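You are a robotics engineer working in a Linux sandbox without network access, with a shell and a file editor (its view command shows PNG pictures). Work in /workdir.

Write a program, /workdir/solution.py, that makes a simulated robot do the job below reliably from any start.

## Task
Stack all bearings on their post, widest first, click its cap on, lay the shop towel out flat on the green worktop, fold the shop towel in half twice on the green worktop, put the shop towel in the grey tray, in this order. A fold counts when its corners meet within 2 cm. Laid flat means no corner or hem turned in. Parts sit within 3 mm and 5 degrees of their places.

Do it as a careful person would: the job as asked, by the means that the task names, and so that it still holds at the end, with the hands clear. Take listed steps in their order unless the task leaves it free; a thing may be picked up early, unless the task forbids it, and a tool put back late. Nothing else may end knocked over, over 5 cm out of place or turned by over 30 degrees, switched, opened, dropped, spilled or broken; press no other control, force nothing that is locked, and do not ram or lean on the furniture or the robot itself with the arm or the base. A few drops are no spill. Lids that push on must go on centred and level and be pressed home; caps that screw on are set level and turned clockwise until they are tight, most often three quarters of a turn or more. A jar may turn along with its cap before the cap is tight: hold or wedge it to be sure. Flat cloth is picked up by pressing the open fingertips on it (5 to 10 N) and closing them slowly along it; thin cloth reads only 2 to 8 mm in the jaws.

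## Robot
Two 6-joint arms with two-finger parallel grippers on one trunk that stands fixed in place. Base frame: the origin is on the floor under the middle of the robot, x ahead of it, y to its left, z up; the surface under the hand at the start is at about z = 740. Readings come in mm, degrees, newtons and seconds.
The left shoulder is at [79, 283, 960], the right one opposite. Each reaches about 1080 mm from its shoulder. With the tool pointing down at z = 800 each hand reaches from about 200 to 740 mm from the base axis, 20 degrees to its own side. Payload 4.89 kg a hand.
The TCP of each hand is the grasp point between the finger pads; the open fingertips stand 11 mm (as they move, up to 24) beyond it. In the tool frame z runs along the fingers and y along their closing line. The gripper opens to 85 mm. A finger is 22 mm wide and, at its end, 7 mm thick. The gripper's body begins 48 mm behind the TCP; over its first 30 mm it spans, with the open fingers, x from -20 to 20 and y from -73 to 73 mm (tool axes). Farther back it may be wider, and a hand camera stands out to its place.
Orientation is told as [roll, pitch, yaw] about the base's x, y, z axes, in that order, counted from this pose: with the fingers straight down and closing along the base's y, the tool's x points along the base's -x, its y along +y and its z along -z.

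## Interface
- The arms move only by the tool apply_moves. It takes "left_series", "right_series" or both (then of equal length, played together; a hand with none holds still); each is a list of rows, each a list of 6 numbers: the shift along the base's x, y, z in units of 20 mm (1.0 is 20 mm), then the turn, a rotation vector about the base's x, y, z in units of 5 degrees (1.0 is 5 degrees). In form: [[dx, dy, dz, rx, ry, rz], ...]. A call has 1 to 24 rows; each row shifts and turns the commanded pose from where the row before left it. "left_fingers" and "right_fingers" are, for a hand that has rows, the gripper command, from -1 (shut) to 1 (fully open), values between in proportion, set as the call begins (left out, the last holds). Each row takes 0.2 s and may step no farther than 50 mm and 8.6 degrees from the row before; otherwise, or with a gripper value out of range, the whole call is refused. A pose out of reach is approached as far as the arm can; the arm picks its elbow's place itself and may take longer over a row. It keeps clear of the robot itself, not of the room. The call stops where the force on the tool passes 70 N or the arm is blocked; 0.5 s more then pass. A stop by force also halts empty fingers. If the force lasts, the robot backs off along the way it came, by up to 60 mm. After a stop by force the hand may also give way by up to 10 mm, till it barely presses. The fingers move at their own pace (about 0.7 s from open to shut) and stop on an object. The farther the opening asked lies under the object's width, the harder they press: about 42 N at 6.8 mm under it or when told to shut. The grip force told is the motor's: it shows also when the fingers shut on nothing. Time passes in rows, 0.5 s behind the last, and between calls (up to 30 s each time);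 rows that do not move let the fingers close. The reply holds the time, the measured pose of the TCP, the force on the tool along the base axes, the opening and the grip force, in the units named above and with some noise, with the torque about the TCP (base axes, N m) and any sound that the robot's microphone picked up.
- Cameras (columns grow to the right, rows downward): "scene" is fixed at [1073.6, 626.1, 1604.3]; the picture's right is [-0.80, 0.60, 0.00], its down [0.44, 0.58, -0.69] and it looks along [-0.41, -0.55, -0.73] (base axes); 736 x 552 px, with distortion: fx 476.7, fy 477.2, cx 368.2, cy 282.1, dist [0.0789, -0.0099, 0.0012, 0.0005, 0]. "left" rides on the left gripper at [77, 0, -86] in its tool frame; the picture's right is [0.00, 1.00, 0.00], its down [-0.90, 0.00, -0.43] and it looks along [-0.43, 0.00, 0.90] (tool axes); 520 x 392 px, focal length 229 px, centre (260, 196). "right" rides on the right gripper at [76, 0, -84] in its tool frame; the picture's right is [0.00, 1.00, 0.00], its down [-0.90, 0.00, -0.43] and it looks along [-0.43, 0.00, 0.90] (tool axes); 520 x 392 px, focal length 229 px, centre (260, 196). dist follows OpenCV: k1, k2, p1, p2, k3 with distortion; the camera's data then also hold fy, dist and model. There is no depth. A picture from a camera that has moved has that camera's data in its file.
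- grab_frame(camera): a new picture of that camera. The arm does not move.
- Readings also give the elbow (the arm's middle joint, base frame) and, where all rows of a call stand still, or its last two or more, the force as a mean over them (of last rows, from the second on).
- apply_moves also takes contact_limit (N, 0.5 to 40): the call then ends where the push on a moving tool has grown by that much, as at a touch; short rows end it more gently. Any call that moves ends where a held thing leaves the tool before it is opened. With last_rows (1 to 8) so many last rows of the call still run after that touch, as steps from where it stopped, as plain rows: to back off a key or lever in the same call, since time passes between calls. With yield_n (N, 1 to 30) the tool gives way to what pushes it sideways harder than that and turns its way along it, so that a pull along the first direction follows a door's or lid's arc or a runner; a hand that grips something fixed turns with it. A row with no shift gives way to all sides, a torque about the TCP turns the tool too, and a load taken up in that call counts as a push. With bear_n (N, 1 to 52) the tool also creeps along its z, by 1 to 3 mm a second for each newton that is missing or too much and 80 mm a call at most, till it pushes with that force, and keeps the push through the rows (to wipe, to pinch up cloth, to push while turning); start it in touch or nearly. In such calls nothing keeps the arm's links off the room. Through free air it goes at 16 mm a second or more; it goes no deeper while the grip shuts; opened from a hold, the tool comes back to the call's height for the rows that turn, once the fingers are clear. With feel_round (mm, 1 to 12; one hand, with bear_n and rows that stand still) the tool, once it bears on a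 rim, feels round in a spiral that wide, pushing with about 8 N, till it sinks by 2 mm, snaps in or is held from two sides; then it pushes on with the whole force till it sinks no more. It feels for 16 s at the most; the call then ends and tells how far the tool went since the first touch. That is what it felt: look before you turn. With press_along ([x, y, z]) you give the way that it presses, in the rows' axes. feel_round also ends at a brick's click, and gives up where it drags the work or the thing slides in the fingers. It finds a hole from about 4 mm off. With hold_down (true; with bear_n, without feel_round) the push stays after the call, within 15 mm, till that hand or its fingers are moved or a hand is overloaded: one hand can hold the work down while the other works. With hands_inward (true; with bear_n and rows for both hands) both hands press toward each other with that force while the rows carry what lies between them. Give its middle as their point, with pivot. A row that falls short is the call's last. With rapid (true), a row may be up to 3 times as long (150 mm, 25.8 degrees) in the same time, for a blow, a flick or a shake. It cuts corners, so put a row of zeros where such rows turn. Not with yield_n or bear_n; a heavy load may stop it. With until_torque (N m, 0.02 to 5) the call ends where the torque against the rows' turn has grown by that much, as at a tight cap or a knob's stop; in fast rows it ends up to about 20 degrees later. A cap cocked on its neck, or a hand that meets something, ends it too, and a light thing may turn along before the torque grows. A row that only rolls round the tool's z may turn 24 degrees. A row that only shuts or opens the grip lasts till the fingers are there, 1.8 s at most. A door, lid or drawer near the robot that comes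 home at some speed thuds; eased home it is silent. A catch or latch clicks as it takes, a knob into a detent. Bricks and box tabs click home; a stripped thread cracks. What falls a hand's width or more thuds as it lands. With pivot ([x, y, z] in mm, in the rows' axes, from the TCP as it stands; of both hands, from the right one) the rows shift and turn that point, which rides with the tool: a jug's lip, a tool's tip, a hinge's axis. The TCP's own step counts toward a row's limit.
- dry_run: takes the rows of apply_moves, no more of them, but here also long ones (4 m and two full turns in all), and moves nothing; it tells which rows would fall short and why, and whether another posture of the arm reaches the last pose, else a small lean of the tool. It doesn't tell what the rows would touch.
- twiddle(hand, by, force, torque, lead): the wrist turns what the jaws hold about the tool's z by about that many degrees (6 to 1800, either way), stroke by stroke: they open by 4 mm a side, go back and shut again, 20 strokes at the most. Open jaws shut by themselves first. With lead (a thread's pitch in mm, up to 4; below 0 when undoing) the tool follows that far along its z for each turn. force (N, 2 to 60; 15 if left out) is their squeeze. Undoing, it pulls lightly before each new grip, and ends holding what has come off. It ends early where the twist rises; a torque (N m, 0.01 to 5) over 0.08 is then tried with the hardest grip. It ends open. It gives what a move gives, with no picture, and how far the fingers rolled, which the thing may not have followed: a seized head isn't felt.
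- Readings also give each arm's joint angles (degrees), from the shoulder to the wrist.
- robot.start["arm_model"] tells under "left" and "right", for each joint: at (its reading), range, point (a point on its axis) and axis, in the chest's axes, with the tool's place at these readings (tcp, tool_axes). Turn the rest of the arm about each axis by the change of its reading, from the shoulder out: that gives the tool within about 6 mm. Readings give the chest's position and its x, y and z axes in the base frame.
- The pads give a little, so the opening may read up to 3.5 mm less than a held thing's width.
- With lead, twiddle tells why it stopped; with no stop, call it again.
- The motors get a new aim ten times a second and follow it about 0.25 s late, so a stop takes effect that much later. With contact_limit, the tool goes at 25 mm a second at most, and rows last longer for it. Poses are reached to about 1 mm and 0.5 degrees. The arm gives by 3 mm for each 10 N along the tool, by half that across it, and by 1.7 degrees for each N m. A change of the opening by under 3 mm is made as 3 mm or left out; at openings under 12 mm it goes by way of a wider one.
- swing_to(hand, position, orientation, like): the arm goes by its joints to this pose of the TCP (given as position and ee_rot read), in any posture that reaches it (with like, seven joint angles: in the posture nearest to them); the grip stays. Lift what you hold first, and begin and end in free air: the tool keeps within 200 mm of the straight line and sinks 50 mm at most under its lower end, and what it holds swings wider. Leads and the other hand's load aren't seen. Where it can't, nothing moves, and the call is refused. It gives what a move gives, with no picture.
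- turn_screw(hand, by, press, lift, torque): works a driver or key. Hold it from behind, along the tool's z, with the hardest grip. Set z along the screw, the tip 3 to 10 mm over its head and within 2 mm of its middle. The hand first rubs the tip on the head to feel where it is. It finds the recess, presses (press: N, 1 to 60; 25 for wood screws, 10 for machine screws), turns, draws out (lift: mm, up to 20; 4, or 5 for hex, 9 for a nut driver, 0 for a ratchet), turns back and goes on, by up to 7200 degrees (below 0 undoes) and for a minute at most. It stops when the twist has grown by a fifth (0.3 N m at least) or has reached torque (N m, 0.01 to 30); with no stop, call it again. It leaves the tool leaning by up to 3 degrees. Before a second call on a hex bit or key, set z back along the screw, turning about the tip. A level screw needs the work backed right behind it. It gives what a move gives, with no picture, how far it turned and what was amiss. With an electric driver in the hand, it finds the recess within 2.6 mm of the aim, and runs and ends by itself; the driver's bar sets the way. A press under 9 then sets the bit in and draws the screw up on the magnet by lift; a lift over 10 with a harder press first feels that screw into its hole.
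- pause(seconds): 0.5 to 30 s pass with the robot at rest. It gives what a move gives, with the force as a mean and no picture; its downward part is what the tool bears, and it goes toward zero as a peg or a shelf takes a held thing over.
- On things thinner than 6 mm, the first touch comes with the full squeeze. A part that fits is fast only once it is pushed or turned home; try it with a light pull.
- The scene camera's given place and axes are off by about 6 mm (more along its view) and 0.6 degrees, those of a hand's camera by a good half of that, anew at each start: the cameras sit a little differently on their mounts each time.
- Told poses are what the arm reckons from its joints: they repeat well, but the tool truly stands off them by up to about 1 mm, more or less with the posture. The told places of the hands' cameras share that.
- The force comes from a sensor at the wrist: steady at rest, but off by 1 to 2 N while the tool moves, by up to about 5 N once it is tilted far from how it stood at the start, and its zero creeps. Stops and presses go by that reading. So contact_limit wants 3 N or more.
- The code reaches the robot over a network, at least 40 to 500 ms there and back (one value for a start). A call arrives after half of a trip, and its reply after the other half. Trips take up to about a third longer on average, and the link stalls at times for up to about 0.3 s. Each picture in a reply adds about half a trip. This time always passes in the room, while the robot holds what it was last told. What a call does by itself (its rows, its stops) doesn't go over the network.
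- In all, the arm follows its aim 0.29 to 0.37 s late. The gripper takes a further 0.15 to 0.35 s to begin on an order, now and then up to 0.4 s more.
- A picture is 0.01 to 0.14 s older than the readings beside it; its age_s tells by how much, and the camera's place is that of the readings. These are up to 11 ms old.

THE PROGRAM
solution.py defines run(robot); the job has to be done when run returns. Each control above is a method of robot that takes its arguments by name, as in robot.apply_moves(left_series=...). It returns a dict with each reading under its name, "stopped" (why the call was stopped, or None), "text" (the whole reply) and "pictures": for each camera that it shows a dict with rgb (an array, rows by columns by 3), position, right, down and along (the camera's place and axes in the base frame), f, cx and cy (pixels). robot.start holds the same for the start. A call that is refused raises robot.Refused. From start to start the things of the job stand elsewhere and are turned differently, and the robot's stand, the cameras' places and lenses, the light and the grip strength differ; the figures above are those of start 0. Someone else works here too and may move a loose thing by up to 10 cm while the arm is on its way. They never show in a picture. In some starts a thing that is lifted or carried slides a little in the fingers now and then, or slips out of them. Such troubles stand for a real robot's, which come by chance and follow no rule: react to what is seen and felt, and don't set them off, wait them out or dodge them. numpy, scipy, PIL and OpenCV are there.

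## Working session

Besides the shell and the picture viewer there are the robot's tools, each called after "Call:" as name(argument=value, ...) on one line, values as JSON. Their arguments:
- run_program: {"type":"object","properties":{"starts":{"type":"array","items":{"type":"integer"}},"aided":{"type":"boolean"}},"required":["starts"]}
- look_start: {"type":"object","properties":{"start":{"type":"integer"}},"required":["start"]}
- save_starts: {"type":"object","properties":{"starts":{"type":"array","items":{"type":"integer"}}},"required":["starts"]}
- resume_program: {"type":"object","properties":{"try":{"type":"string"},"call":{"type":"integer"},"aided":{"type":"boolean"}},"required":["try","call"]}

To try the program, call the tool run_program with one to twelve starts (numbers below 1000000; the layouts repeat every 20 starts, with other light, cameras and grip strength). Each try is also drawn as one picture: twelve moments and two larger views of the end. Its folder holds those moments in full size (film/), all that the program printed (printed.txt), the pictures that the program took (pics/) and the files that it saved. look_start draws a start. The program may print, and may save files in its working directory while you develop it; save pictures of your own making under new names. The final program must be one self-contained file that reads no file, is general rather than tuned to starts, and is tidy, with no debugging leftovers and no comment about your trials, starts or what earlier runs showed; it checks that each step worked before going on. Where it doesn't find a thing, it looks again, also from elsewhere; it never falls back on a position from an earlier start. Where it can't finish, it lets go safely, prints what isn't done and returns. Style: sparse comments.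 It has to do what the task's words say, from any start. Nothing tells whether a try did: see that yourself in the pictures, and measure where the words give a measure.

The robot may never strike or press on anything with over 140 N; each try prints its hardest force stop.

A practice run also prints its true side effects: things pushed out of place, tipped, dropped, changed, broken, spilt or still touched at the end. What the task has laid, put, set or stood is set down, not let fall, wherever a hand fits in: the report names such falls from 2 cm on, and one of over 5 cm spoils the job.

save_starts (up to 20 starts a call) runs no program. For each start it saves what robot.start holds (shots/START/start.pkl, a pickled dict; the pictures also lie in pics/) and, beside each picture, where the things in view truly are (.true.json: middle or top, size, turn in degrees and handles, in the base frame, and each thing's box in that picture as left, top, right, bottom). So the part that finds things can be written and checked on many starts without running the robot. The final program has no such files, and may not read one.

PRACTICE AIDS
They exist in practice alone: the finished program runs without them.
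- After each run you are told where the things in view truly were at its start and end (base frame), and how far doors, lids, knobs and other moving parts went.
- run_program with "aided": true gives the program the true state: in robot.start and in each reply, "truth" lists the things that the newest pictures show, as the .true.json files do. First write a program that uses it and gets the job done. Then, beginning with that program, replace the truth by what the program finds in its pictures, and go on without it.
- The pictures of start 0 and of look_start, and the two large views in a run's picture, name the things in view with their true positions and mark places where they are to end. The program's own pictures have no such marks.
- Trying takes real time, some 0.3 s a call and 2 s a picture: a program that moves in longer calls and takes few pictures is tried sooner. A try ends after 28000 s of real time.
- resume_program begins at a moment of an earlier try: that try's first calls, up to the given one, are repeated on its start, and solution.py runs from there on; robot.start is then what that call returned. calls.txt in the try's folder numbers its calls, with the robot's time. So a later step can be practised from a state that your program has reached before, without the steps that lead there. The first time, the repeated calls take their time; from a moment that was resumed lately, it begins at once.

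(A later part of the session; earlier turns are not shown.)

```bash
cd /workdir && cat src/p5*.py src/p6*.py
```

```text
TOWEL = 400.0
CHECK = 50.0
STRIPE = 5.0


def cloth_mask(plan):
    """The largest patch of red checks, with the pale stripes along its hems."""
    red, yellow, light = chroma(plan.rgb)
    core = morph((red > 0.075) & (yellow < 0.55 * red) & plan.seen, cv2.MORPH_OPEN, 5)
    core = ndimage.binary_fill_holes(largest(morph(core, cv2.MORPH_CLOSE, 17)))
    if not core.any():
        return core
    rim = morph(core, cv2.MORPH_DILATE, 13) & (red > -0.005) & (yellow < np.maximum(0.085, 0.8 * red)) & plan.seen
    rim &= (red > 0.03) | (light > np.median(light[core]))
    return ndimage.binary_fill_holes(largest(morph(core | rim, cv2.MORPH_OPEN, 3)))


class Cloth:
    """The towel's outline in a plan, and the corners that lie free on the worktop."""

    def __init__(self, plan):
        self.plan, self.mask = plan, cloth_mask(plan)
        self.found = self.whole = self.mask.sum() > 0.04 * TOWEL ** 2
        if not self.found:
            return
        self.whole = plan.seen[morph(self.mask, cv2.MORPH_DILATE, 7)].all() and not (
            self.mask[[0, -1]].any() or self.mask[:, [0, -1]].any())
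        self.points = plan.place(np.argwhere(self.mask))
        self.centre = self.points.mean(0)
        self.cover = len(self.points) / TOWEL ** 2
        self.box = rectangle(plan.outline(self.mask))
        self.fill = len(self.points) / self.box.sides.prod()
        self.edge = self.evenly(plan.outline(self.mask))
        self.stripes = self.paleness()
        self.corners = self.free_corners()
        self.frame = [self.box_corner(*signs) for signs in ((-1, -1), (-1, 1), (1, 1), (1, -1))]
        self.sides = [norm(a.tip - b.tip) for a, b in zip(self.frame, self.frame[1:] + self.frame[:1])]

    def paleness(self):
        """A mix of red and green in which towel and worktop are equally dark and the stripes stand out."""
        rgb = cv2.GaussianBlur(self.plan.rgb, (0, 0), 0.8)
        beside = morph(self.mask, cv2.MORPH_DILATE, 25) & ~self.mask & self.plan.seen
        contrast = np.median(rgb[self.mask], 0) - np.median(rgb[beside], 0)
        mix = np.clip(contrast[0] / max(-contrast[1], 1.0), 1.0, 4.0)
        return np.log(rgb[..., 0] + mix * rgb[..., 1] + 20)

    @staticmethod
    def evenly(outline):
        """The outline smoothed, anticlockwise, one point a millimetre."""
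        if cv2.contourArea(outline.astype(np.float32), True) < 0:
            outline = outline[::-1]
        outline = ndimage.gaussian_filter1d(outline, 1.2, axis=0, mode="wrap")
        closed = np.vstack([outline, outline[:1]])
        run = np.r_[0, np.cumsum(np.linalg.norm(np.diff(closed, axis=0), axis=1))]
        at = np.arange(0, run[-1], 1.0)
        return np.stack([np.interp(at, run, closed[:, k]) for k in (0, 1)], 1)

    def around(self, point, radius=35):
        """The way into the cloth from a point of its outline, and the share of cloth about it."""
        near = self.points[np.linalg.norm(self.points - point, axis=1) < radius]
        return unit(near.mean(0) - point), len(near) / (np.pi * radius ** 2)

    def box_corner(self, *signs):
        """Where the two hems near a corner of the box would meet, and how far the cloth falls short of it."""
        inward = -np.array(signs)[:, None] * self.box.axes
        rough = self.box.centre - self.box.sides / 2 @ inward
        local = (self.edge - rough) @ inward.T
        lines = []
        for k in (0, 1):
            hem = self.edge[(local[:, k] > 38) & (local[:, k] < 140) & (local[:, 1 - k] < np.minimum(local[:, k], 50))]
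            if len(hem) < 40:
                return Item(tip=rough, hems=inward, inward=unit(inward.sum(0)), end=rough, blunt=np.inf)
            line = cv2.fitLine(hem.astype(np.float32), cv2.DIST_L1, 0, 0.01, 0.01).ravel().astype(float)
            lines.append((line[2:], line[:2] * np.sign(line[:2] @ inward[k])))
        (a, u), (b, v) = lines
        tip = a + u * np.linalg.lstsq(np.c_[u, -v], b - a, rcond=None)[0][0]
        end = self.edge[np.linalg.norm(self.edge - tip, axis=1).argmin()]
        blunt = norm(end - tip) * (self.plan.values(self.mask * 1.0, tip[None])[0] < 0.5)
        return Item(tip=tip, hems=np.array([u, v]), inward=unit(u + v), end=end, blunt=blunt)

    def free_corners(self):
        edge, n = self.edge, len(self.edge)
        ahead, behind = np.roll(edge, -25, 0) - edge, np.roll(edge, 25, 0) - edge
        angle = (np.degrees(np.arctan2(behind[:, 1], behind[:, 0]) - np.arctan2(ahead[:, 1], ahead[:, 0]))) % 360
        corners = []
        for k in np.flatnonzero((angle == ndimage.minimum_filter1d(angle, 31, mode="wrap")) & (angle < 125)):
            lines, bent = [], 0.0
            for way in (1, -1):
                arm = edge[(k + way * np.arange(6, 38)) % n]
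                along = np.linalg.svd(arm - arm.mean(0))[2][0]
                along = along * np.sign(along @ (arm[-1] - arm[0]))
                lines.append((arm.mean(0), along))
                bent = max(bent, float(np.std((arm - arm.mean(0)) @ perp(along))))
            (a, u), (b, v) = lines
            skew = abs(np.degrees(np.arcsin(np.clip(u @ v, -1, 1))))
            if skew > 28 or bent > 2.5:
                continue
            tip = a + u * np.linalg.solve(np.c_[u, -v], b - a)[0]
            blunt = norm(tip - edge[k])
            match, lined = self.pattern(tip, u, v)
            quality = match - 0.008 * skew - 0.08 * bent - 0.03 * max(0.0, blunt - 3)
            corners.append(Item(tip=tip, hems=(u, v), inward=unit(u + v), kind=sum(lined) % 2, quality=quality))
        return sorted(corners, key=lambda c: -c.quality)

    def pattern(self, tip, u, v):
        """How well the checks fit a true corner here, and which of its hems carry a stripe."""
        s = np.arange(1.5, 64.0)
        patch = tip + s[:, None, None] * u + s[None, :, None] * v
        valid = self.plan.values(self.mask.astype(np.float32), patch) > 0.99
        if valid.mean() < 0.5:
            return 0.0, (0, 0)
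        seen = self.plan.values(self.stripes, patch)
        seen = seen - ndimage.gaussian_filter(seen * valid, 9) / (ndimage.gaussian_filter(valid * 1.0, 9) + 1e-6)
        seen = seen[valid] - seen[valid].mean()
        best = (0.0, (0, 0))
        for lined in itertools.product((0, 1), repeat=2):
            for slack in itertools.product((-2.0, 0.0, 2.0), repeat=2):
                bands = []
                for has, off in zip(lined, slack):
                    middles = (STRIPE / 2 + 0.5, CHECK + 2 + off) if has else (CHECK - 1 + off,)
                    bands.append(sum(np.exp(-0.5 * ((s - m) / 2.6) ** 2) for m in middles))
                model = np.maximum(bands[0][:, None], bands[1][None, :])[valid]
                best = max(best, (float(unit(model - model.mean()) @ unit(seen)), lined))
        return best

    def top_corner(self, corner):
        """Where the checks of the uppermost layer put its corner, near a given one."""
        offsets, across, lines = np.arange(-24.0, 25), np.arange(26.0, 116, 3), []
        for u, v in (corner.hems, corner.hems[::-1]):
            slopes = np.linspace(-0.12, 0.12, 9)
            depth = offsets[:, None, None, None] + slopes[:, None, None] * across + np.array([[CHECK + 1], [2 * CHECK + 1]])
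            on, before, behind = (self.plan.values(self.stripes, corner.tip + (depth[..., None] + aside) * u + across[:, None] * v)
                                  for aside in (0, -7, 7))
            fit = (on - np.maximum(before, behind)).mean((2, 3))
            best, slope_index = np.unravel_index(fit.argmax(), fit.shape)
            lines.append(offsets[best] + slopes[slope_index] * 35)
        return corner.tip + np.array(lines) @ corner.hems


def corner_seen(view, corner, z):
    """A corner of the towel as a near view shows it, or None if there is none close to where it is expected."""
    view.free[1:-1, 1:-1] = 255
    plan = Plan([view], corner.tip - 90, corner.tip + 90, z)
    local = (plan.place(np.argwhere(cloth_mask(plan))) - corner.tip) @ np.linalg.inv(corner.hems)
    if len(local) < 400:
        return None
    apex, shift = local[local.sum(1).argmin()], np.zeros(2)
    for k in (0, 1):
        rows = np.round((local[:, 1 - k] - apex[1 - k]) / 2)
        shift[k] = np.percentile([local[rows == row, k].min(initial=99) for row in range(3, 15)], 30) - 0.3
    if norm(shift) > 45 or norm(shift - apex) > 20 + corner.blunt:
        return None
    return Item(**{**vars(corner), "tip": corner.tip + shift @ corner.hems})
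LAYER = 1.4
HOVER = 150.0
TOUCH = TOP + tip_reach(0)
PARK = {"left": pose((430, 470), 1050), "right": pose((430, -520), 1050)}


def hold_at(point, inward, depth=19.0, width=44.0, layers=1, kind=None, worth=0.0):
    """A pinch at the towel's outline: one finger just outside it, the other pushing cloth against it."""
    return Item(point=point, inward=inward, xy=point + depth * inward, width=width, layers=layers, kind=kind,
                worth=worth, step=(layers - 0.6) * LAYER * (depth < width / 2))


class ClothHands:
    """What the two hands do with cloth."""

    def __init__(self, rig, bench):
        self.rig, self.bench = rig, bench

    def rise(self, hands=HANDS):
        low = {hand: at_height(p, TOUCH + HOVER) for hand in hands if (p := self.rig.pose(hand))[2] < TOUCH + HOVER - 12}
        if low:
            self.rig.follow({hand: [p] for hand, p in low.items()})

    def go(self, poses, openings=None):
        """Up above the post, then across."""
        self.rise(poses)
        return self.rig.travel(poses, openings)

    def glide(self, ends, rows):
        """Moves from pose to pose in a number of rows, starting and ending gently."""
        starts = {hand: self.rig.pose(hand) for hand in ends}
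        return self.rig.follow({h: starts[h] + eased(rows)[:, None] * (p - starts[h]) for h, p in ends.items()})

    def survey(self, layers=1, place=None, views=()):
        """The towel as seen from above, with any views already taken; if it is not all in sight, the worktop is searched."""
        rig, bench = self.rig, self.bench
        x, y = bench.place_for(TOWEL, TOWEL, 40) if place is None else place
        views, z = list(views), bench.floor((x, y)) + 0.6 + LAYER * layers
        for stand in pose((max(x - 70, 380), y), 1090, pitch=8), pose((min(x + 190, 760), y), 1070, pitch=5):
            self.go({"left": PARK["left"], "right": stand}, WIDE_OPEN)
            views.append(rig.look("right"))
        bench.find_tray(views)
        cloth = Cloth(Plan(views, (bench.front - 20, y - 330), (x + 380, y + 330), z))
        if not cloth.whole:
            views += overview(rig)
            half = bench.worktop.sides / 2 + 20
            cloth = Cloth(Plan(views, bench.worktop.centre - half, bench.worktop.centre + half, z))
        dbg_views("survey", views, spot=(x, y), front=bench.front, mount=rig.mount, z=z)
        dbg_towel("survey")
        if not cloth.found:
            raise Unfinished("the towel is not in sight")
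        dbg("survey", _COUNT["survey"], rig.state["clock"], cloth.cover, cloth.fill, np.round(cloth.sides), np.array([c.blunt for c in cloth.frame]), cloth.box.centre, heading(cloth.box.axes[0]), bench.clearance(cloth.edge).min())
        dbg_cloth(cloth)
        return cloth

    def stances(self, hand, hold, later=0.0):
        """Poses for a pinch, the outer finger lower by the cloth's thickness; first the one that suits a later turn."""
        middle = self.rig.neutral_yaw(hand, hold.xy) - later / 2
        yaw = middle + wrap(heading(hold.inward) + 90 - middle, 180)
        lean = np.degrees(hold.step / (hold.width + 7))
        poses = [pose(hold.xy, self.bench.floor(hold.xy) + tip_reach(0), y, roll=lean * (direction(y + 90) @ hold.inward))
                 for y in (yaw, yaw - 180 * np.sign(yaw - middle))]
        return [p for p in poses if abs(p[5] - middle) + abs(later) / 2 < 172 and self.bench.clear(p, hold.width)]

    def arrange(self, holds, later=None, sequel=None):
        """Poses for taking the holds such that the arms can also follow the sequel, or None."""
        options = [self.stances(hand, hold, (later or {}).get(hand, 0.0)) for hand, hold in holds.items()]
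        for choice in itertools.product(*options):
            poses = dict(zip(holds, choice))
            after = sequel(poses) if sequel else dict.fromkeys(poses, ())
            if after and self.rig.reaches({hand: [shifted(p, dz=HOVER), p, *after[hand]] for hand, p in poses.items()}):
                return poses
        return None

    def hover(self, poses, openings):
        return self.go({hand: shifted(p, dz=HOVER) for hand, p in poses.items()}, openings)

    def pinch(self, holds, poses, attempts=2):
        """From above, presses the fingertips on the cloth and shuts them; True if every hand has cloth."""
        rig, todo = self.rig, dict(poses)
        for attempt in range(attempts):
            widths = {hand: holds[hand].width + 8 * attempt for hand in todo}
            near = {h: shifted(p, dz=4 + LAYER * holds[h].layers + tip_reach(widths[h]) - tip_reach(0)) for h, p in todo.items()}
            rig.move({hand: shifted(p, dz=22) for hand, p in near.items()}, widths, step=32)
            rig.move(near, step=8, contact_limit=14)
            rig.stay(todo, 6, bear_n=8)
            if any(rig.pose(hand)[2] > p[2] + 22 for hand, p in todo.items()):
                return False
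            rig.stay(todo, 3, dict.fromkeys(todo, 0), bear_n=8)
            rig.move({hand: shifted(p, dz=14) for hand, p in todo.items()}, dict.fromkeys(todo, 0), step=8)
            todo = {h: shifted(p, *(3 * holds[h].inward)) for h, p in todo.items() if not self.has_cloth(h)}
            if not todo:
                return True
        return False

    def has_cloth(self, hand, layers=1):
        return self.rig.opening(hand) > (0.95 if layers == 1 else 2.5)

    def let_go(self, hands, opening=32):
        self.rig.grip(dict.fromkeys(hands, opening))
        self.rise(hands)

    def smooth(self, corner, layers=1):
        """With one fingertip, strokes a corner outward just above the cloth and pats it down."""
        rig, straight = self.rig, unit(corner.tip - corner.end - 8 * corner.inward)
        hands = sorted(HANDS, key=lambda hand: -SIDE[hand] * straight[1])
        for hand, swerve, width in itertools.product(hands, (0, 25, -25), (60, -60)):
            out = turned(straight, swerve)
            end = corner.tip - 13 * straight
            back = -max(42, 2 * corner.blunt + 14) * out
            hold = hold_at(end, -np.sign(width) * out, abs(width) / 2 + 3.5, abs(width))
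            hold.step = 11.0
            poses = self.arrange({hand: hold}, sequel=lambda p: {hand: [shifted(p[hand], *back)]})
            if not poses:
                continue
            low = shifted(poses[hand], dz=hold.step / 2 + tip_reach(hold.width) - tip_reach(0) + 3.2 + layers * LAYER)
            dbg("smooth", corner.tip, corner.blunt, hand, swerve, width)
            if self.hover({hand: shifted(low, *back)}, {hand: hold.width}):
                if rig.move({hand: [shifted(low, *back, dz=dz) for dz in (40, 10, 0)]}) and rig.move({hand: low}, step=10):
                    rig.stay([hand], 3, bear_n=3, press_along=DOWN)
                rig.move({hand: [shifted(low, dz=dz) for dz in (6, 30)]})
                self.go({hand: PARK[hand]})
            return True
        return False
```

```bash
cd /workdir && cat src/p7*.py src/p8*.py; cat dev/m43.py; cat dev/m30.py; cat dev/m21.py
```

```text
def is_open(cloth):
    return cloth.cover > 0.9 and min(cloth.sides) > 0.92 * TOWEL and max(cloth.sides) < 1.05 * TOWEL


def is_flat(cloth):
    return (is_open(cloth) and cloth.cover > 0.95 and min(cloth.sides) > 0.955 * TOWEL
            and all(corner.blunt < 9.5 for corner in cloth.frame))


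class Spreader(ClothHands):
    """Lays the towel out flat: takes it by two points, stretches it in the air and draws it out, till it is."""

    def __init__(self, rig, bench):
        super().__init__(rig, bench)
        self.chance = np.random.default_rng(1)
        self.placed = []

    @property
    def spot(self):
        return self.bench.place_for(TOWEL, TOWEL, 40)

    def holds(self, cloth):
        """Places to take the towel by: its corners, as far as they are known, and points of its outline."""
        if is_open(cloth):
            return [hold_at(c.end, c.inward, kind=k % 2, worth=max(0.0, 1 - c.blunt / 25)) for k, c in enumerate(cloth.frame)], []
        corners = [hold_at(c.tip, c.inward, kind=c.kind, worth=min(c.quality, 0.7) / 0.7)
                   for c in cloth.corners if c.quality > 0.36]
        for place, kind in self.placed:
            near = cloth.edge[np.linalg.norm(cloth.edge - place, axis=1) < 45]
            if len(near) and all(norm(c.point - place) > 60 for c in corners):
                point = min(near[::3], key=lambda p: cloth.around(p)[1])
                corners.append(hold_at(point, cloth.around(point)[0], 22, 50, kind=kind, worth=0.6))
        others = []
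        for point in cloth.edge[::20]:
            inward, share = cloth.around(point)
            if share < 0.53 and all(norm(c.point - point) > 70 for c in corners):
                others.append(hold_at(point, inward, 22, 54, worth=0.5 - share))
        return corners, others

    def pairs(self, cloth):
        """Holds for the left and the right hand, and whether they turn the towel over; the most promising first."""
        corners, others = self.holds(cloth)
        rated = []
        for a, b in itertools.combinations(corners + others, 2):
            chord, hem = b.xy - a.xy, a.kind is not None and b.kind is not None
            if norm(chord) < 150 or hem and (a.kind == b.kind or norm(chord) > TOWEL + 10):
                continue
            rating = a.worth + b.worth + min(norm(chord), 330) / 400 + self.chance.normal(0, 0.05)
            if a.kind is not None:
                rating += 2.0 if hem else 0.8 * min(abs(unit(chord) @ perp(unit(cloth.centre - a.xy))), 0.55) / 0.55
            for left, right in ((a, b), (b, a)):
                across = unit(left.xy - right.xy)
                flips = (cloth.centre - left.xy) @ perp(across) < 0
                if across[1] > -0.35:
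                    rated.append((rating + 0.25 * across[1] + 0.7 * (hem and flips), {"left": left, "right": right}, flips))
        return [entry[1:] for entry in sorted(rated, key=lambda r: -r[0])]

    @staticmethod
    def turns(holds, flips):
        """How far each wrist turns between taking the towel and laying it out."""
        chord = holds["left"].xy - holds["right"].xy
        slants = {hand: wrap(heading(hold.inward) - heading(chord) + 90) for hand, hold in holds.items()}
        return {hand: wrap(90 - heading(chord)) - 2 * angle * (flips and abs(angle) < 70) for hand, angle in slants.items()}

    def abreast(self, centre, z, span, angle, yaws):
        """Poses of the hands at the ends of a chord that points from the right hand to the left."""
        poses = {}
        for hand, yaw in yaws.items():
            xy = centre + SIDE[hand] * span / 2 * direction(angle)
            middle = self.rig.neutral_yaw(hand, xy)
            poses[hand] = pose(xy, z, np.clip(yaw, middle - 168, middle + 168))
        return poses

    def lifting(self, poses, turns):
        """The way from a pinch up to where the towel hangs free, across the place for it."""
        chord = (poses["left"] - poses["right"])[:2]
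        start, angle, span = (poses["left"] + poses["right"])[:2] / 2, heading(chord), norm(chord)
        aloft, slack = self.spot - (150, 0), max(min(span, 300), 0.8 * span)
        path = [self.abreast(start + t * (aloft - start), TOUCH + 14 + min(1.0, 0.25 + t) * (TOWEL + 6),
                             span + t * (slack - span), angle + t * wrap(90 - angle),
                             {hand: poses[hand][5] + t * turns[hand] for hand in HANDS}) for t in np.r_[0, eased(10)]]
        return {hand: [p[hand] for p in path] for hand in HANDS}

    def laying(self, span, yaws):
        """The way that draws the hanging towel out on the worktop, away from the robot."""
        end, high, low = self.spot + (TOWEL / 2 - 24, 0), TOUCH + TOWEL + 20, TOUCH + 14
        path = [self.abreast(end - ((1 - t) * (TOWEL + 45), 0), high + min(1.0, 1.03 * t) * (low - high),
                             min(span, np.interp(t, (0.45, 0.8), (span, TOWEL + 10))), 90, yaws) for t in np.r_[0, eased(22)]]
        return {hand: [p[hand] for p in path] for hand in yaws}

    def choose(self, cloth):
        """Holds, poses and wrist turns for spreading; one hand alone if the towel is folded or too far for the other."""
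        folded = cloth.cover < 0.62 and cloth.fill > 0.87 and self.chance.random() < 0.8
        for holds, flips in [] if folded else self.pairs(cloth)[:16]:
            turns = self.turns(holds, flips)

            def sequel(poses):
                up = self.lifting(poses, turns)
                down = self.laying(350, {hand: poses[hand][5] + turns[hand] for hand in HANDS})
                return {hand: [up[hand][5], up[hand][-1], down[hand][0], down[hand][-1]] for hand in HANDS}

            poses = self.arrange(holds, turns, sequel)
            if poses:
                dbg("spread", [(h.xy.round(), h.kind, round(float(h.worth), 2)) for h in holds.values()], np.round(list(turns.values())), flips)
                return holds, poses, turns
        top_layer = [hold_at(c.end, c.inward, 75, 64, 3) for c in cloth.frame]
        by_outline = sorted(itertools.chain(*self.holds(cloth)), key=lambda hold: -hold.worth)[:8]
        for hold, hand in itertools.product(top_layer + by_outline if folded else by_outline + top_layer, HANDS[::-1]):
            poses = self.arrange({hand: hold})
            if poses:
                dbg("spread alone", hand, hold.xy.round(), folded)
                return {hand: hold}, poses, {hand: -poses[hand][5]}
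        raise Unfinished("the towel is out of reach")

    def stretch(self):
        """Draws the hands apart till the cloth is taut."""
        ends = {hand: self.rig.pose(hand) for hand in HANDS}
        chord = (ends["left"] - ends["right"])[:2]
        extra = (1.4 * TOWEL - norm(chord)) / 2 * unit(chord)
        self.rig.move({hand: shifted(p, *(SIDE[hand] * extra)) for hand, p in ends.items()}, step=6, contact_limit=3.5)

    def spread(self, cloth):
        rig = self.rig
        holds, poses, turns = self.choose(cloth)
        self.placed = []
        if not self.hover(poses, {hand: hold.width for hand, hold in holds.items()}):
            return
        self.pinch(holds, poses, 3)
        if any(map(self.has_cloth, holds)):
            if len(holds) == 2:
                rig.follow(self.lifting(poses, turns))
            else:
                self.glide({hand: shifted(p, dz=TOWEL + 20) for hand, p in poses.items()}, 10)
        if len(holds) == 2 and all(map(self.has_cloth, holds)):
            self.stretch()
        holding = [hand for hand in holds if self.has_cloth(hand)]
        span = norm((rig.pose("left") - rig.pose("right"))[:2]) - 8 if len(holding) == 2 else 0.0
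        dbg("   taut", span, holding)
        if len(holding) == 1:
            self.go({hand: PARK[hand] for hand in HANDS if hand not in holding}, None)
        if holding:
            path = self.laying(span, {hand: poses[hand][5] + turns[hand] for hand in holding})
            self.glide({hand: way[0] for hand, way in path.items()}, 7)
            rig.follow({hand: way[:1] * 2 + way for hand, way in path.items()})
            known = [hand for hand in holding if holds[hand].kind is not None and self.has_cloth(hand)]
            self.placed = [(rig.pose(hand)[:2] + (12, 12 * SIDE[hand]), holds[hand].kind) for hand in known if len(known) == 1]
        self.let_go(holds)

    def square_up(self, cloth, loosely=True):
        """Slides the open towel to its place if it lies askew or on other things; gives it as it then lies."""
        spot, angle = self.spot, -heading(cloth.box.axes[0])
        off = cloth.box.centre - spot
        free = self.bench.clearance(cloth.edge).min() > 2 or abs(off[1]) < 5 and abs(angle) < 1.5
        if loosely and free and abs(angle) < 7 and -10 < off[0] < 22:
            return cloth
        return self.survey() if self.slide(cloth, spot, angle, np.array([0.0, 140.0]), 1) else cloth

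    def flatten(self, tries):
        for _ in range(tries):
            cloth = self.survey()
            if is_open(cloth):
                cloth = self.square_up(cloth)
            if is_open(cloth):
                cloth = self.smooth_corners(cloth, 1, range(4))
            if is_flat(cloth):
                return cloth
            self.spread(cloth)
        raise Unfinished("the towel does not lie flat")


PLEAT = 62.0
HANG = 218.0


def has_size(cloth, length, width):
    """Whether the towel lies as a clean rectangle of about this size."""
    sides = np.sort(cloth.box.sides)
    return abs(sides[1] - length) < 30 and abs(sides[0] - width) < 30 and cloth.fill > 0.86


class Folder(ClothHands):
    """Folds the towel by taking up the line of the fold and laying the hanging halves down; then puts it in the tray."""

    @staticmethod
    def pleats(cloth, layers):
        """Holds at the middles of two opposite sides, the long ones if there are such."""
        corners = [corner.tip for corner in cloth.frame]
        if layers > 1 and cloth.box.sides[1] > cloth.box.sides[0]:
            corners = corners[1:] + corners[:1]
        middles = (corners[1] + corners[2]) / 2, (corners[0] + corners[3]) / 2
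        left, right = sorted(middles, key=lambda middle: -middle[1])
        return {"left": hold_at(left, unit(right - left), 14, PLEAT, layers),
                "right": hold_at(right, unit(left - right), 14, PLEAT, layers)}

    @staticmethod
    def either_end(middle, lift, span, angle):
        return {hand: pose(middle + SIDE[hand] * span / 2 * direction(angle), TOUCH + lift, angle - 90 - 90 * SIDE[hand])
                for hand in HANDS}

    def folding(self, holds, place, angle, side):
        """Stages of a fold: the pinch, up, round to an angle, and down toward one side so that the towel ends at the place."""
        chord = holds["left"].xy - holds["right"].xy
        start, first, span = holds["right"].xy + chord / 2, heading(chord), norm(chord)
        way = direction(angle + 90 * side)
        above = place - 155 * way
        stages = ([(start, 0.0, first)], [(start, 14 + t * (HANG - 14), first) for t in eased(12)],
                  [(start + t * (above - start), HANG, first + t * (angle - first)) for t in np.r_[eased(16), 1, 1]],
                  [(above + 225 * t * way, HANG + min(1.0, 1.03 * t) * (16 - HANG), angle) for t in eased(20)])
        stages = [[self.either_end(middle, lift, span, turn) for middle, lift, turn in stage] for stage in stages]
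        return [{hand: [poses[hand] for poses in stage] for hand in HANDS} for stage in stages]

    def fold(self, cloth, layers, place, angles, side):
        """One fold; gives the direction in which it then faces, or None if it was not begun."""
        rig, holds = self.rig, self.pleats(cloth, layers)
        for angle in angles:
            stages = self.folding(holds, place, angle, side)
            if rig.reaches({hand: [shifted(stages[0][hand][0], dz=HOVER), *(stage[hand][-1] for stage in stages)] for hand in HANDS}):
                break
        else:
            return None
        dbg("fold", layers, angle, holds["left"].xy, holds["right"].xy)
        if not self.hover({hand: way[0] for hand, way in stages[0].items()}, WIDE_OPEN):
            return None
        views = [rig.look(hand) for hand in HANDS]
        dbg_views("hover", views, mount=rig.mount)
        near = Cloth(Plan(views, cloth.centre - 300, cloth.centre + 300, TOP + 0.6 + LAYER * layers))
        dbg_cloth(near)
        if not near.found or max(norm(a.tip - b.tip) for a, b in zip(cloth.frame, near.frame)) > 25:
            return None
        holds = self.pleats(near, layers)
        dbg("   near", holds["left"].xy, holds["right"].xy, near.sides)
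        pinch, *stages = self.folding(holds, place, angle, side)
        held = self.pinch(holds, {hand: way[0] for hand, way in pinch.items()}, 3)
        dbg_corners(rig, "pinched")
        dbg("   held", held, *[rig.opening(h) for h in HANDS])
        for stage in stages if held else ():
            rig.follow(stage)
            dbg_corners(rig, "stage")
        self.let_go(HANDS, 30)
        return direction(angle + 90 * side) if held else None

    def way_in(self, middle):
        """The direction in which to enter the tray from a place, and where to line up for it."""
        tray = self.bench.tray
        square = 100 * np.array([(1, 1), (1, -1), (-1, -1), (-1, 1)]) @ tray.axes
        ways = [(way, tray.centre - 280 * way) for way in (*tray.axes, *-tray.axes)]
        return max(ways, key=lambda w: min(self.bench.clearance(w[1] + square).min(), 0) - 0.5 * norm(w[1] - middle))

    def drawing(self, start, outward):
        """Legs of the hand's way from a pinch at the towel's fold: swing round, line up, over the rim, and down."""
        tray, first = self.bench.tray, heading(outward)
        middle = start[:2] - 70 * outward
        way, line_up = self.way_in(middle)
        if outside(tray, start) < 0:
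            way = max((*tray.axes, *-tray.axes), key=lambda w: w @ outward)
        last = first + wrap(heading(way) - first)

        def at(centre, angle, lift):
            return pose(centre + 70 * direction(angle), TOUCH + lift, start[5] + angle - first)

        entry = [at(tray.centre - 100 * way, last, 66), at(tray.centre - 8 * way, last, 22)]
        if outside(tray, start) < 0:
            return [at(middle, first, 55), at(tray.centre - 40 * way, last, 55), entry[1]]
        bearing = last + wrap(heading(line_up - middle + 60 * way) - last)
        swung = bearing + np.clip(last - bearing, -20, 20)
        swing = [at(middle + 0.25 * t * (line_up - middle), first + t * (swung - first), 14 + 16 * min(1, 3 * t)) for t in eased(20)]
        return [swing, at(line_up, last, 60), *entry]

    def draw_in(self, cloth, outward):
        """Takes the folded towel by the middle of its last fold and draws it into the tray; gives that fold's new direction."""
        rig, bench = self.rig, self.bench
        outward = max((*cloth.box.axes, *-cloth.box.axes), key=lambda way: way @ outward)
        edge = cloth.box.centre + outward * np.percentile((cloth.edge - cloth.box.centre) @ outward, 88)
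        holds = {"right": hold_at(edge, -outward, layers=4)}
        legs = self.drawing(pose(holds["right"].xy, 0), outward)
        poses = self.arrange(holds, {"right": legs[-1][5]},
                             lambda p: {"right": [np.atleast_2d(leg)[-1] for leg in self.drawing(p["right"], outward)]})
        dbg("draw", edge, outward, poses and poses["right"], legs[-1])
        watch = pose((bench.tray.centre[0], bench.tray.centre[1] + 560), 1120, -90, -25)
        if not poses or not self.go({"left": watch, "right": shifted(poses["right"], dz=HOVER)}, {"right": 44}):
            return outward
        if self.pinch(holds, poses):
            dbg_corners(rig, "pinched")
            dbg_gaps("pinched")
            legs, yaw = self.drawing(rig.pose("right"), outward), rig.pose("right")[5]
            for _ in range(8):
                if not legs or not self.has_cloth("right"):
                    break
                leg = legs.pop(0)
                rig.follow({"right": leg}) if np.ndim(leg) == 2 else self.glide({"right": leg}, 10)
                views = [rig.look(hand) for hand in HANDS]
                dbg_views("draw", views, mount=rig.mount)
                dbg_corners(rig, "leg")
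                dbg_gaps("leg")
                if bench.find_tray(views):
                    legs = self.drawing(rig.pose("right"), turned(outward, rig.pose("right")[5] - yaw))
            outward = turned(outward, rig.pose("right")[5] - yaw)
        self.let_go(["right"], 30)
        return outward

    def stow(self, cloth):
        """Puts the folded towel in the tray; gives how far apart its corners then lie, or None if it is spoilt."""
        rig, bench, outward = self.rig, self.bench, cloth.box.axes[0]
        for _ in range(4):
            self.go({"right": pose(bench.tray.centre + (40, 0), 1060, pitch=15)}, {"right": 85})
            bench.find_tray([rig.look("right")])
            outward = self.draw_in(cloth, outward)
            place = rig.pose("right")[:2] - 70 * outward
            self.go({"right": pose(place + (40, 0), TOUCH + HOVER, pitch=15)}, {"right": 85})
            cloth = self.survey(4, place, [rig.look("right")])
            dbg_gaps("tray")
            if not has_size(cloth, TOWEL / 2, TOWEL / 2):
                return None
            dbg("   in tray", outside(bench.tray, cloth.edge).max())
            if outside(bench.tray, cloth.edge).max() < 0:
                corner = min(cloth.frame, key=lambda c: c.tip @ (outward + perp(outward)))
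                dbg("   end", corner.tip, cloth.top_corner(corner), corner.blunt)
                return scatter([corner.tip, cloth.top_corner(corner)])
        return None
def run(robot):
    dbg(time.time()); dbg_truth(robot.start)
    rig = Rig(robot)
    rig.grip(WIDE_OPEN)
    bench = Bench(overview(rig))
    job = Folder(rig, bench)
    cloth = job.survey()
    job.go(PARK)
    for c in cloth.frame:
        if c.blunt > 5: job.smooth(c); dbg_corners(rig, 'smoothed')
    cloth = job.survey()
    place = np.array([600, -65.0])
    out = job.fold(cloth, 1, place, (165, 150, 135), -1)
    cloth = job.survey(2, place); dbg_gaps('fold1')
    out = job.fold(cloth, 2, place, (150, 135, 120), 1)
    cloth = job.survey(4, place); dbg_gaps('fold2')
    if out is not None: job.draw_in(cloth, out)
    cloth = job.survey(4, bench.tray.centre); dbg_gaps('tray')
    dbg(time.time())
def run(robot):
    global SLACK
    dbg(time.time()); dbg_truth(robot.start)
    rig = Rig(robot)
    bench = Bench(overview(rig))
    SLACK = (0.0, 11.0)[int(robot.start['left_position'][0]) % 2]
    dbg('VARIANT', SLACK, bench.tray.centre, bench.tray.yaw, bench.place_for(TOWEL, TOWEL, 40), bench.place_for(TOWEL, TOWEL / 2, 75))
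    spreader, folder = Spreader(rig, bench), Folder(rig, bench)
    try:
        cloth = spreader.flatten(7); dbg('FLAT', rig.state['clock'])
        r = folder.halve(cloth, 1, spreader.spot); dbg('HALF', r and r[1])
        r = r and folder.halve(r[0], 2, bench.place_for(TOWEL, TOWEL / 2, 75)); dbg('QUARTER', r and r[1])
        r = r and folder.stow(r[0]); dbg('STOWED', r)
    except Unfinished as e:
        dbg('UNFINISHED', e)
    dbg(time.time())
def overview(rig):
    views = []
    for k, (left, right, pitch) in enumerate((((500, 330), (500, -130), 18), ((720, 170), (720, -330), 8), ((480, 60), (500, -560), 18))):
        rig.travel({"left": pose(left, 1100, 0, pitch), "right": pose(right, 1100, 0, pitch)}, dict.fromkeys(HANDS, 85))
        if k == 0: [rig.calibrate(h) for h in HANDS]
        views += [rig.look(hand) for hand in HANDS]
    dbg_views("overview", views, mount=rig.mount)
    return views
def run(robot):
    dbg(time.time()); dbg_truth(robot.start)
    rig = Rig(robot)
    bench = Bench(overview(rig))
    job = StackJob(rig, bench)
    try:
        for part in BEARINGS: job.stack(part)
        job.cap()
        dbg('DONE')
    except Unfinished as e:
        dbg('UNFINISHED', e); print(e)
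    job.rise()
    dbg(time.time())
```

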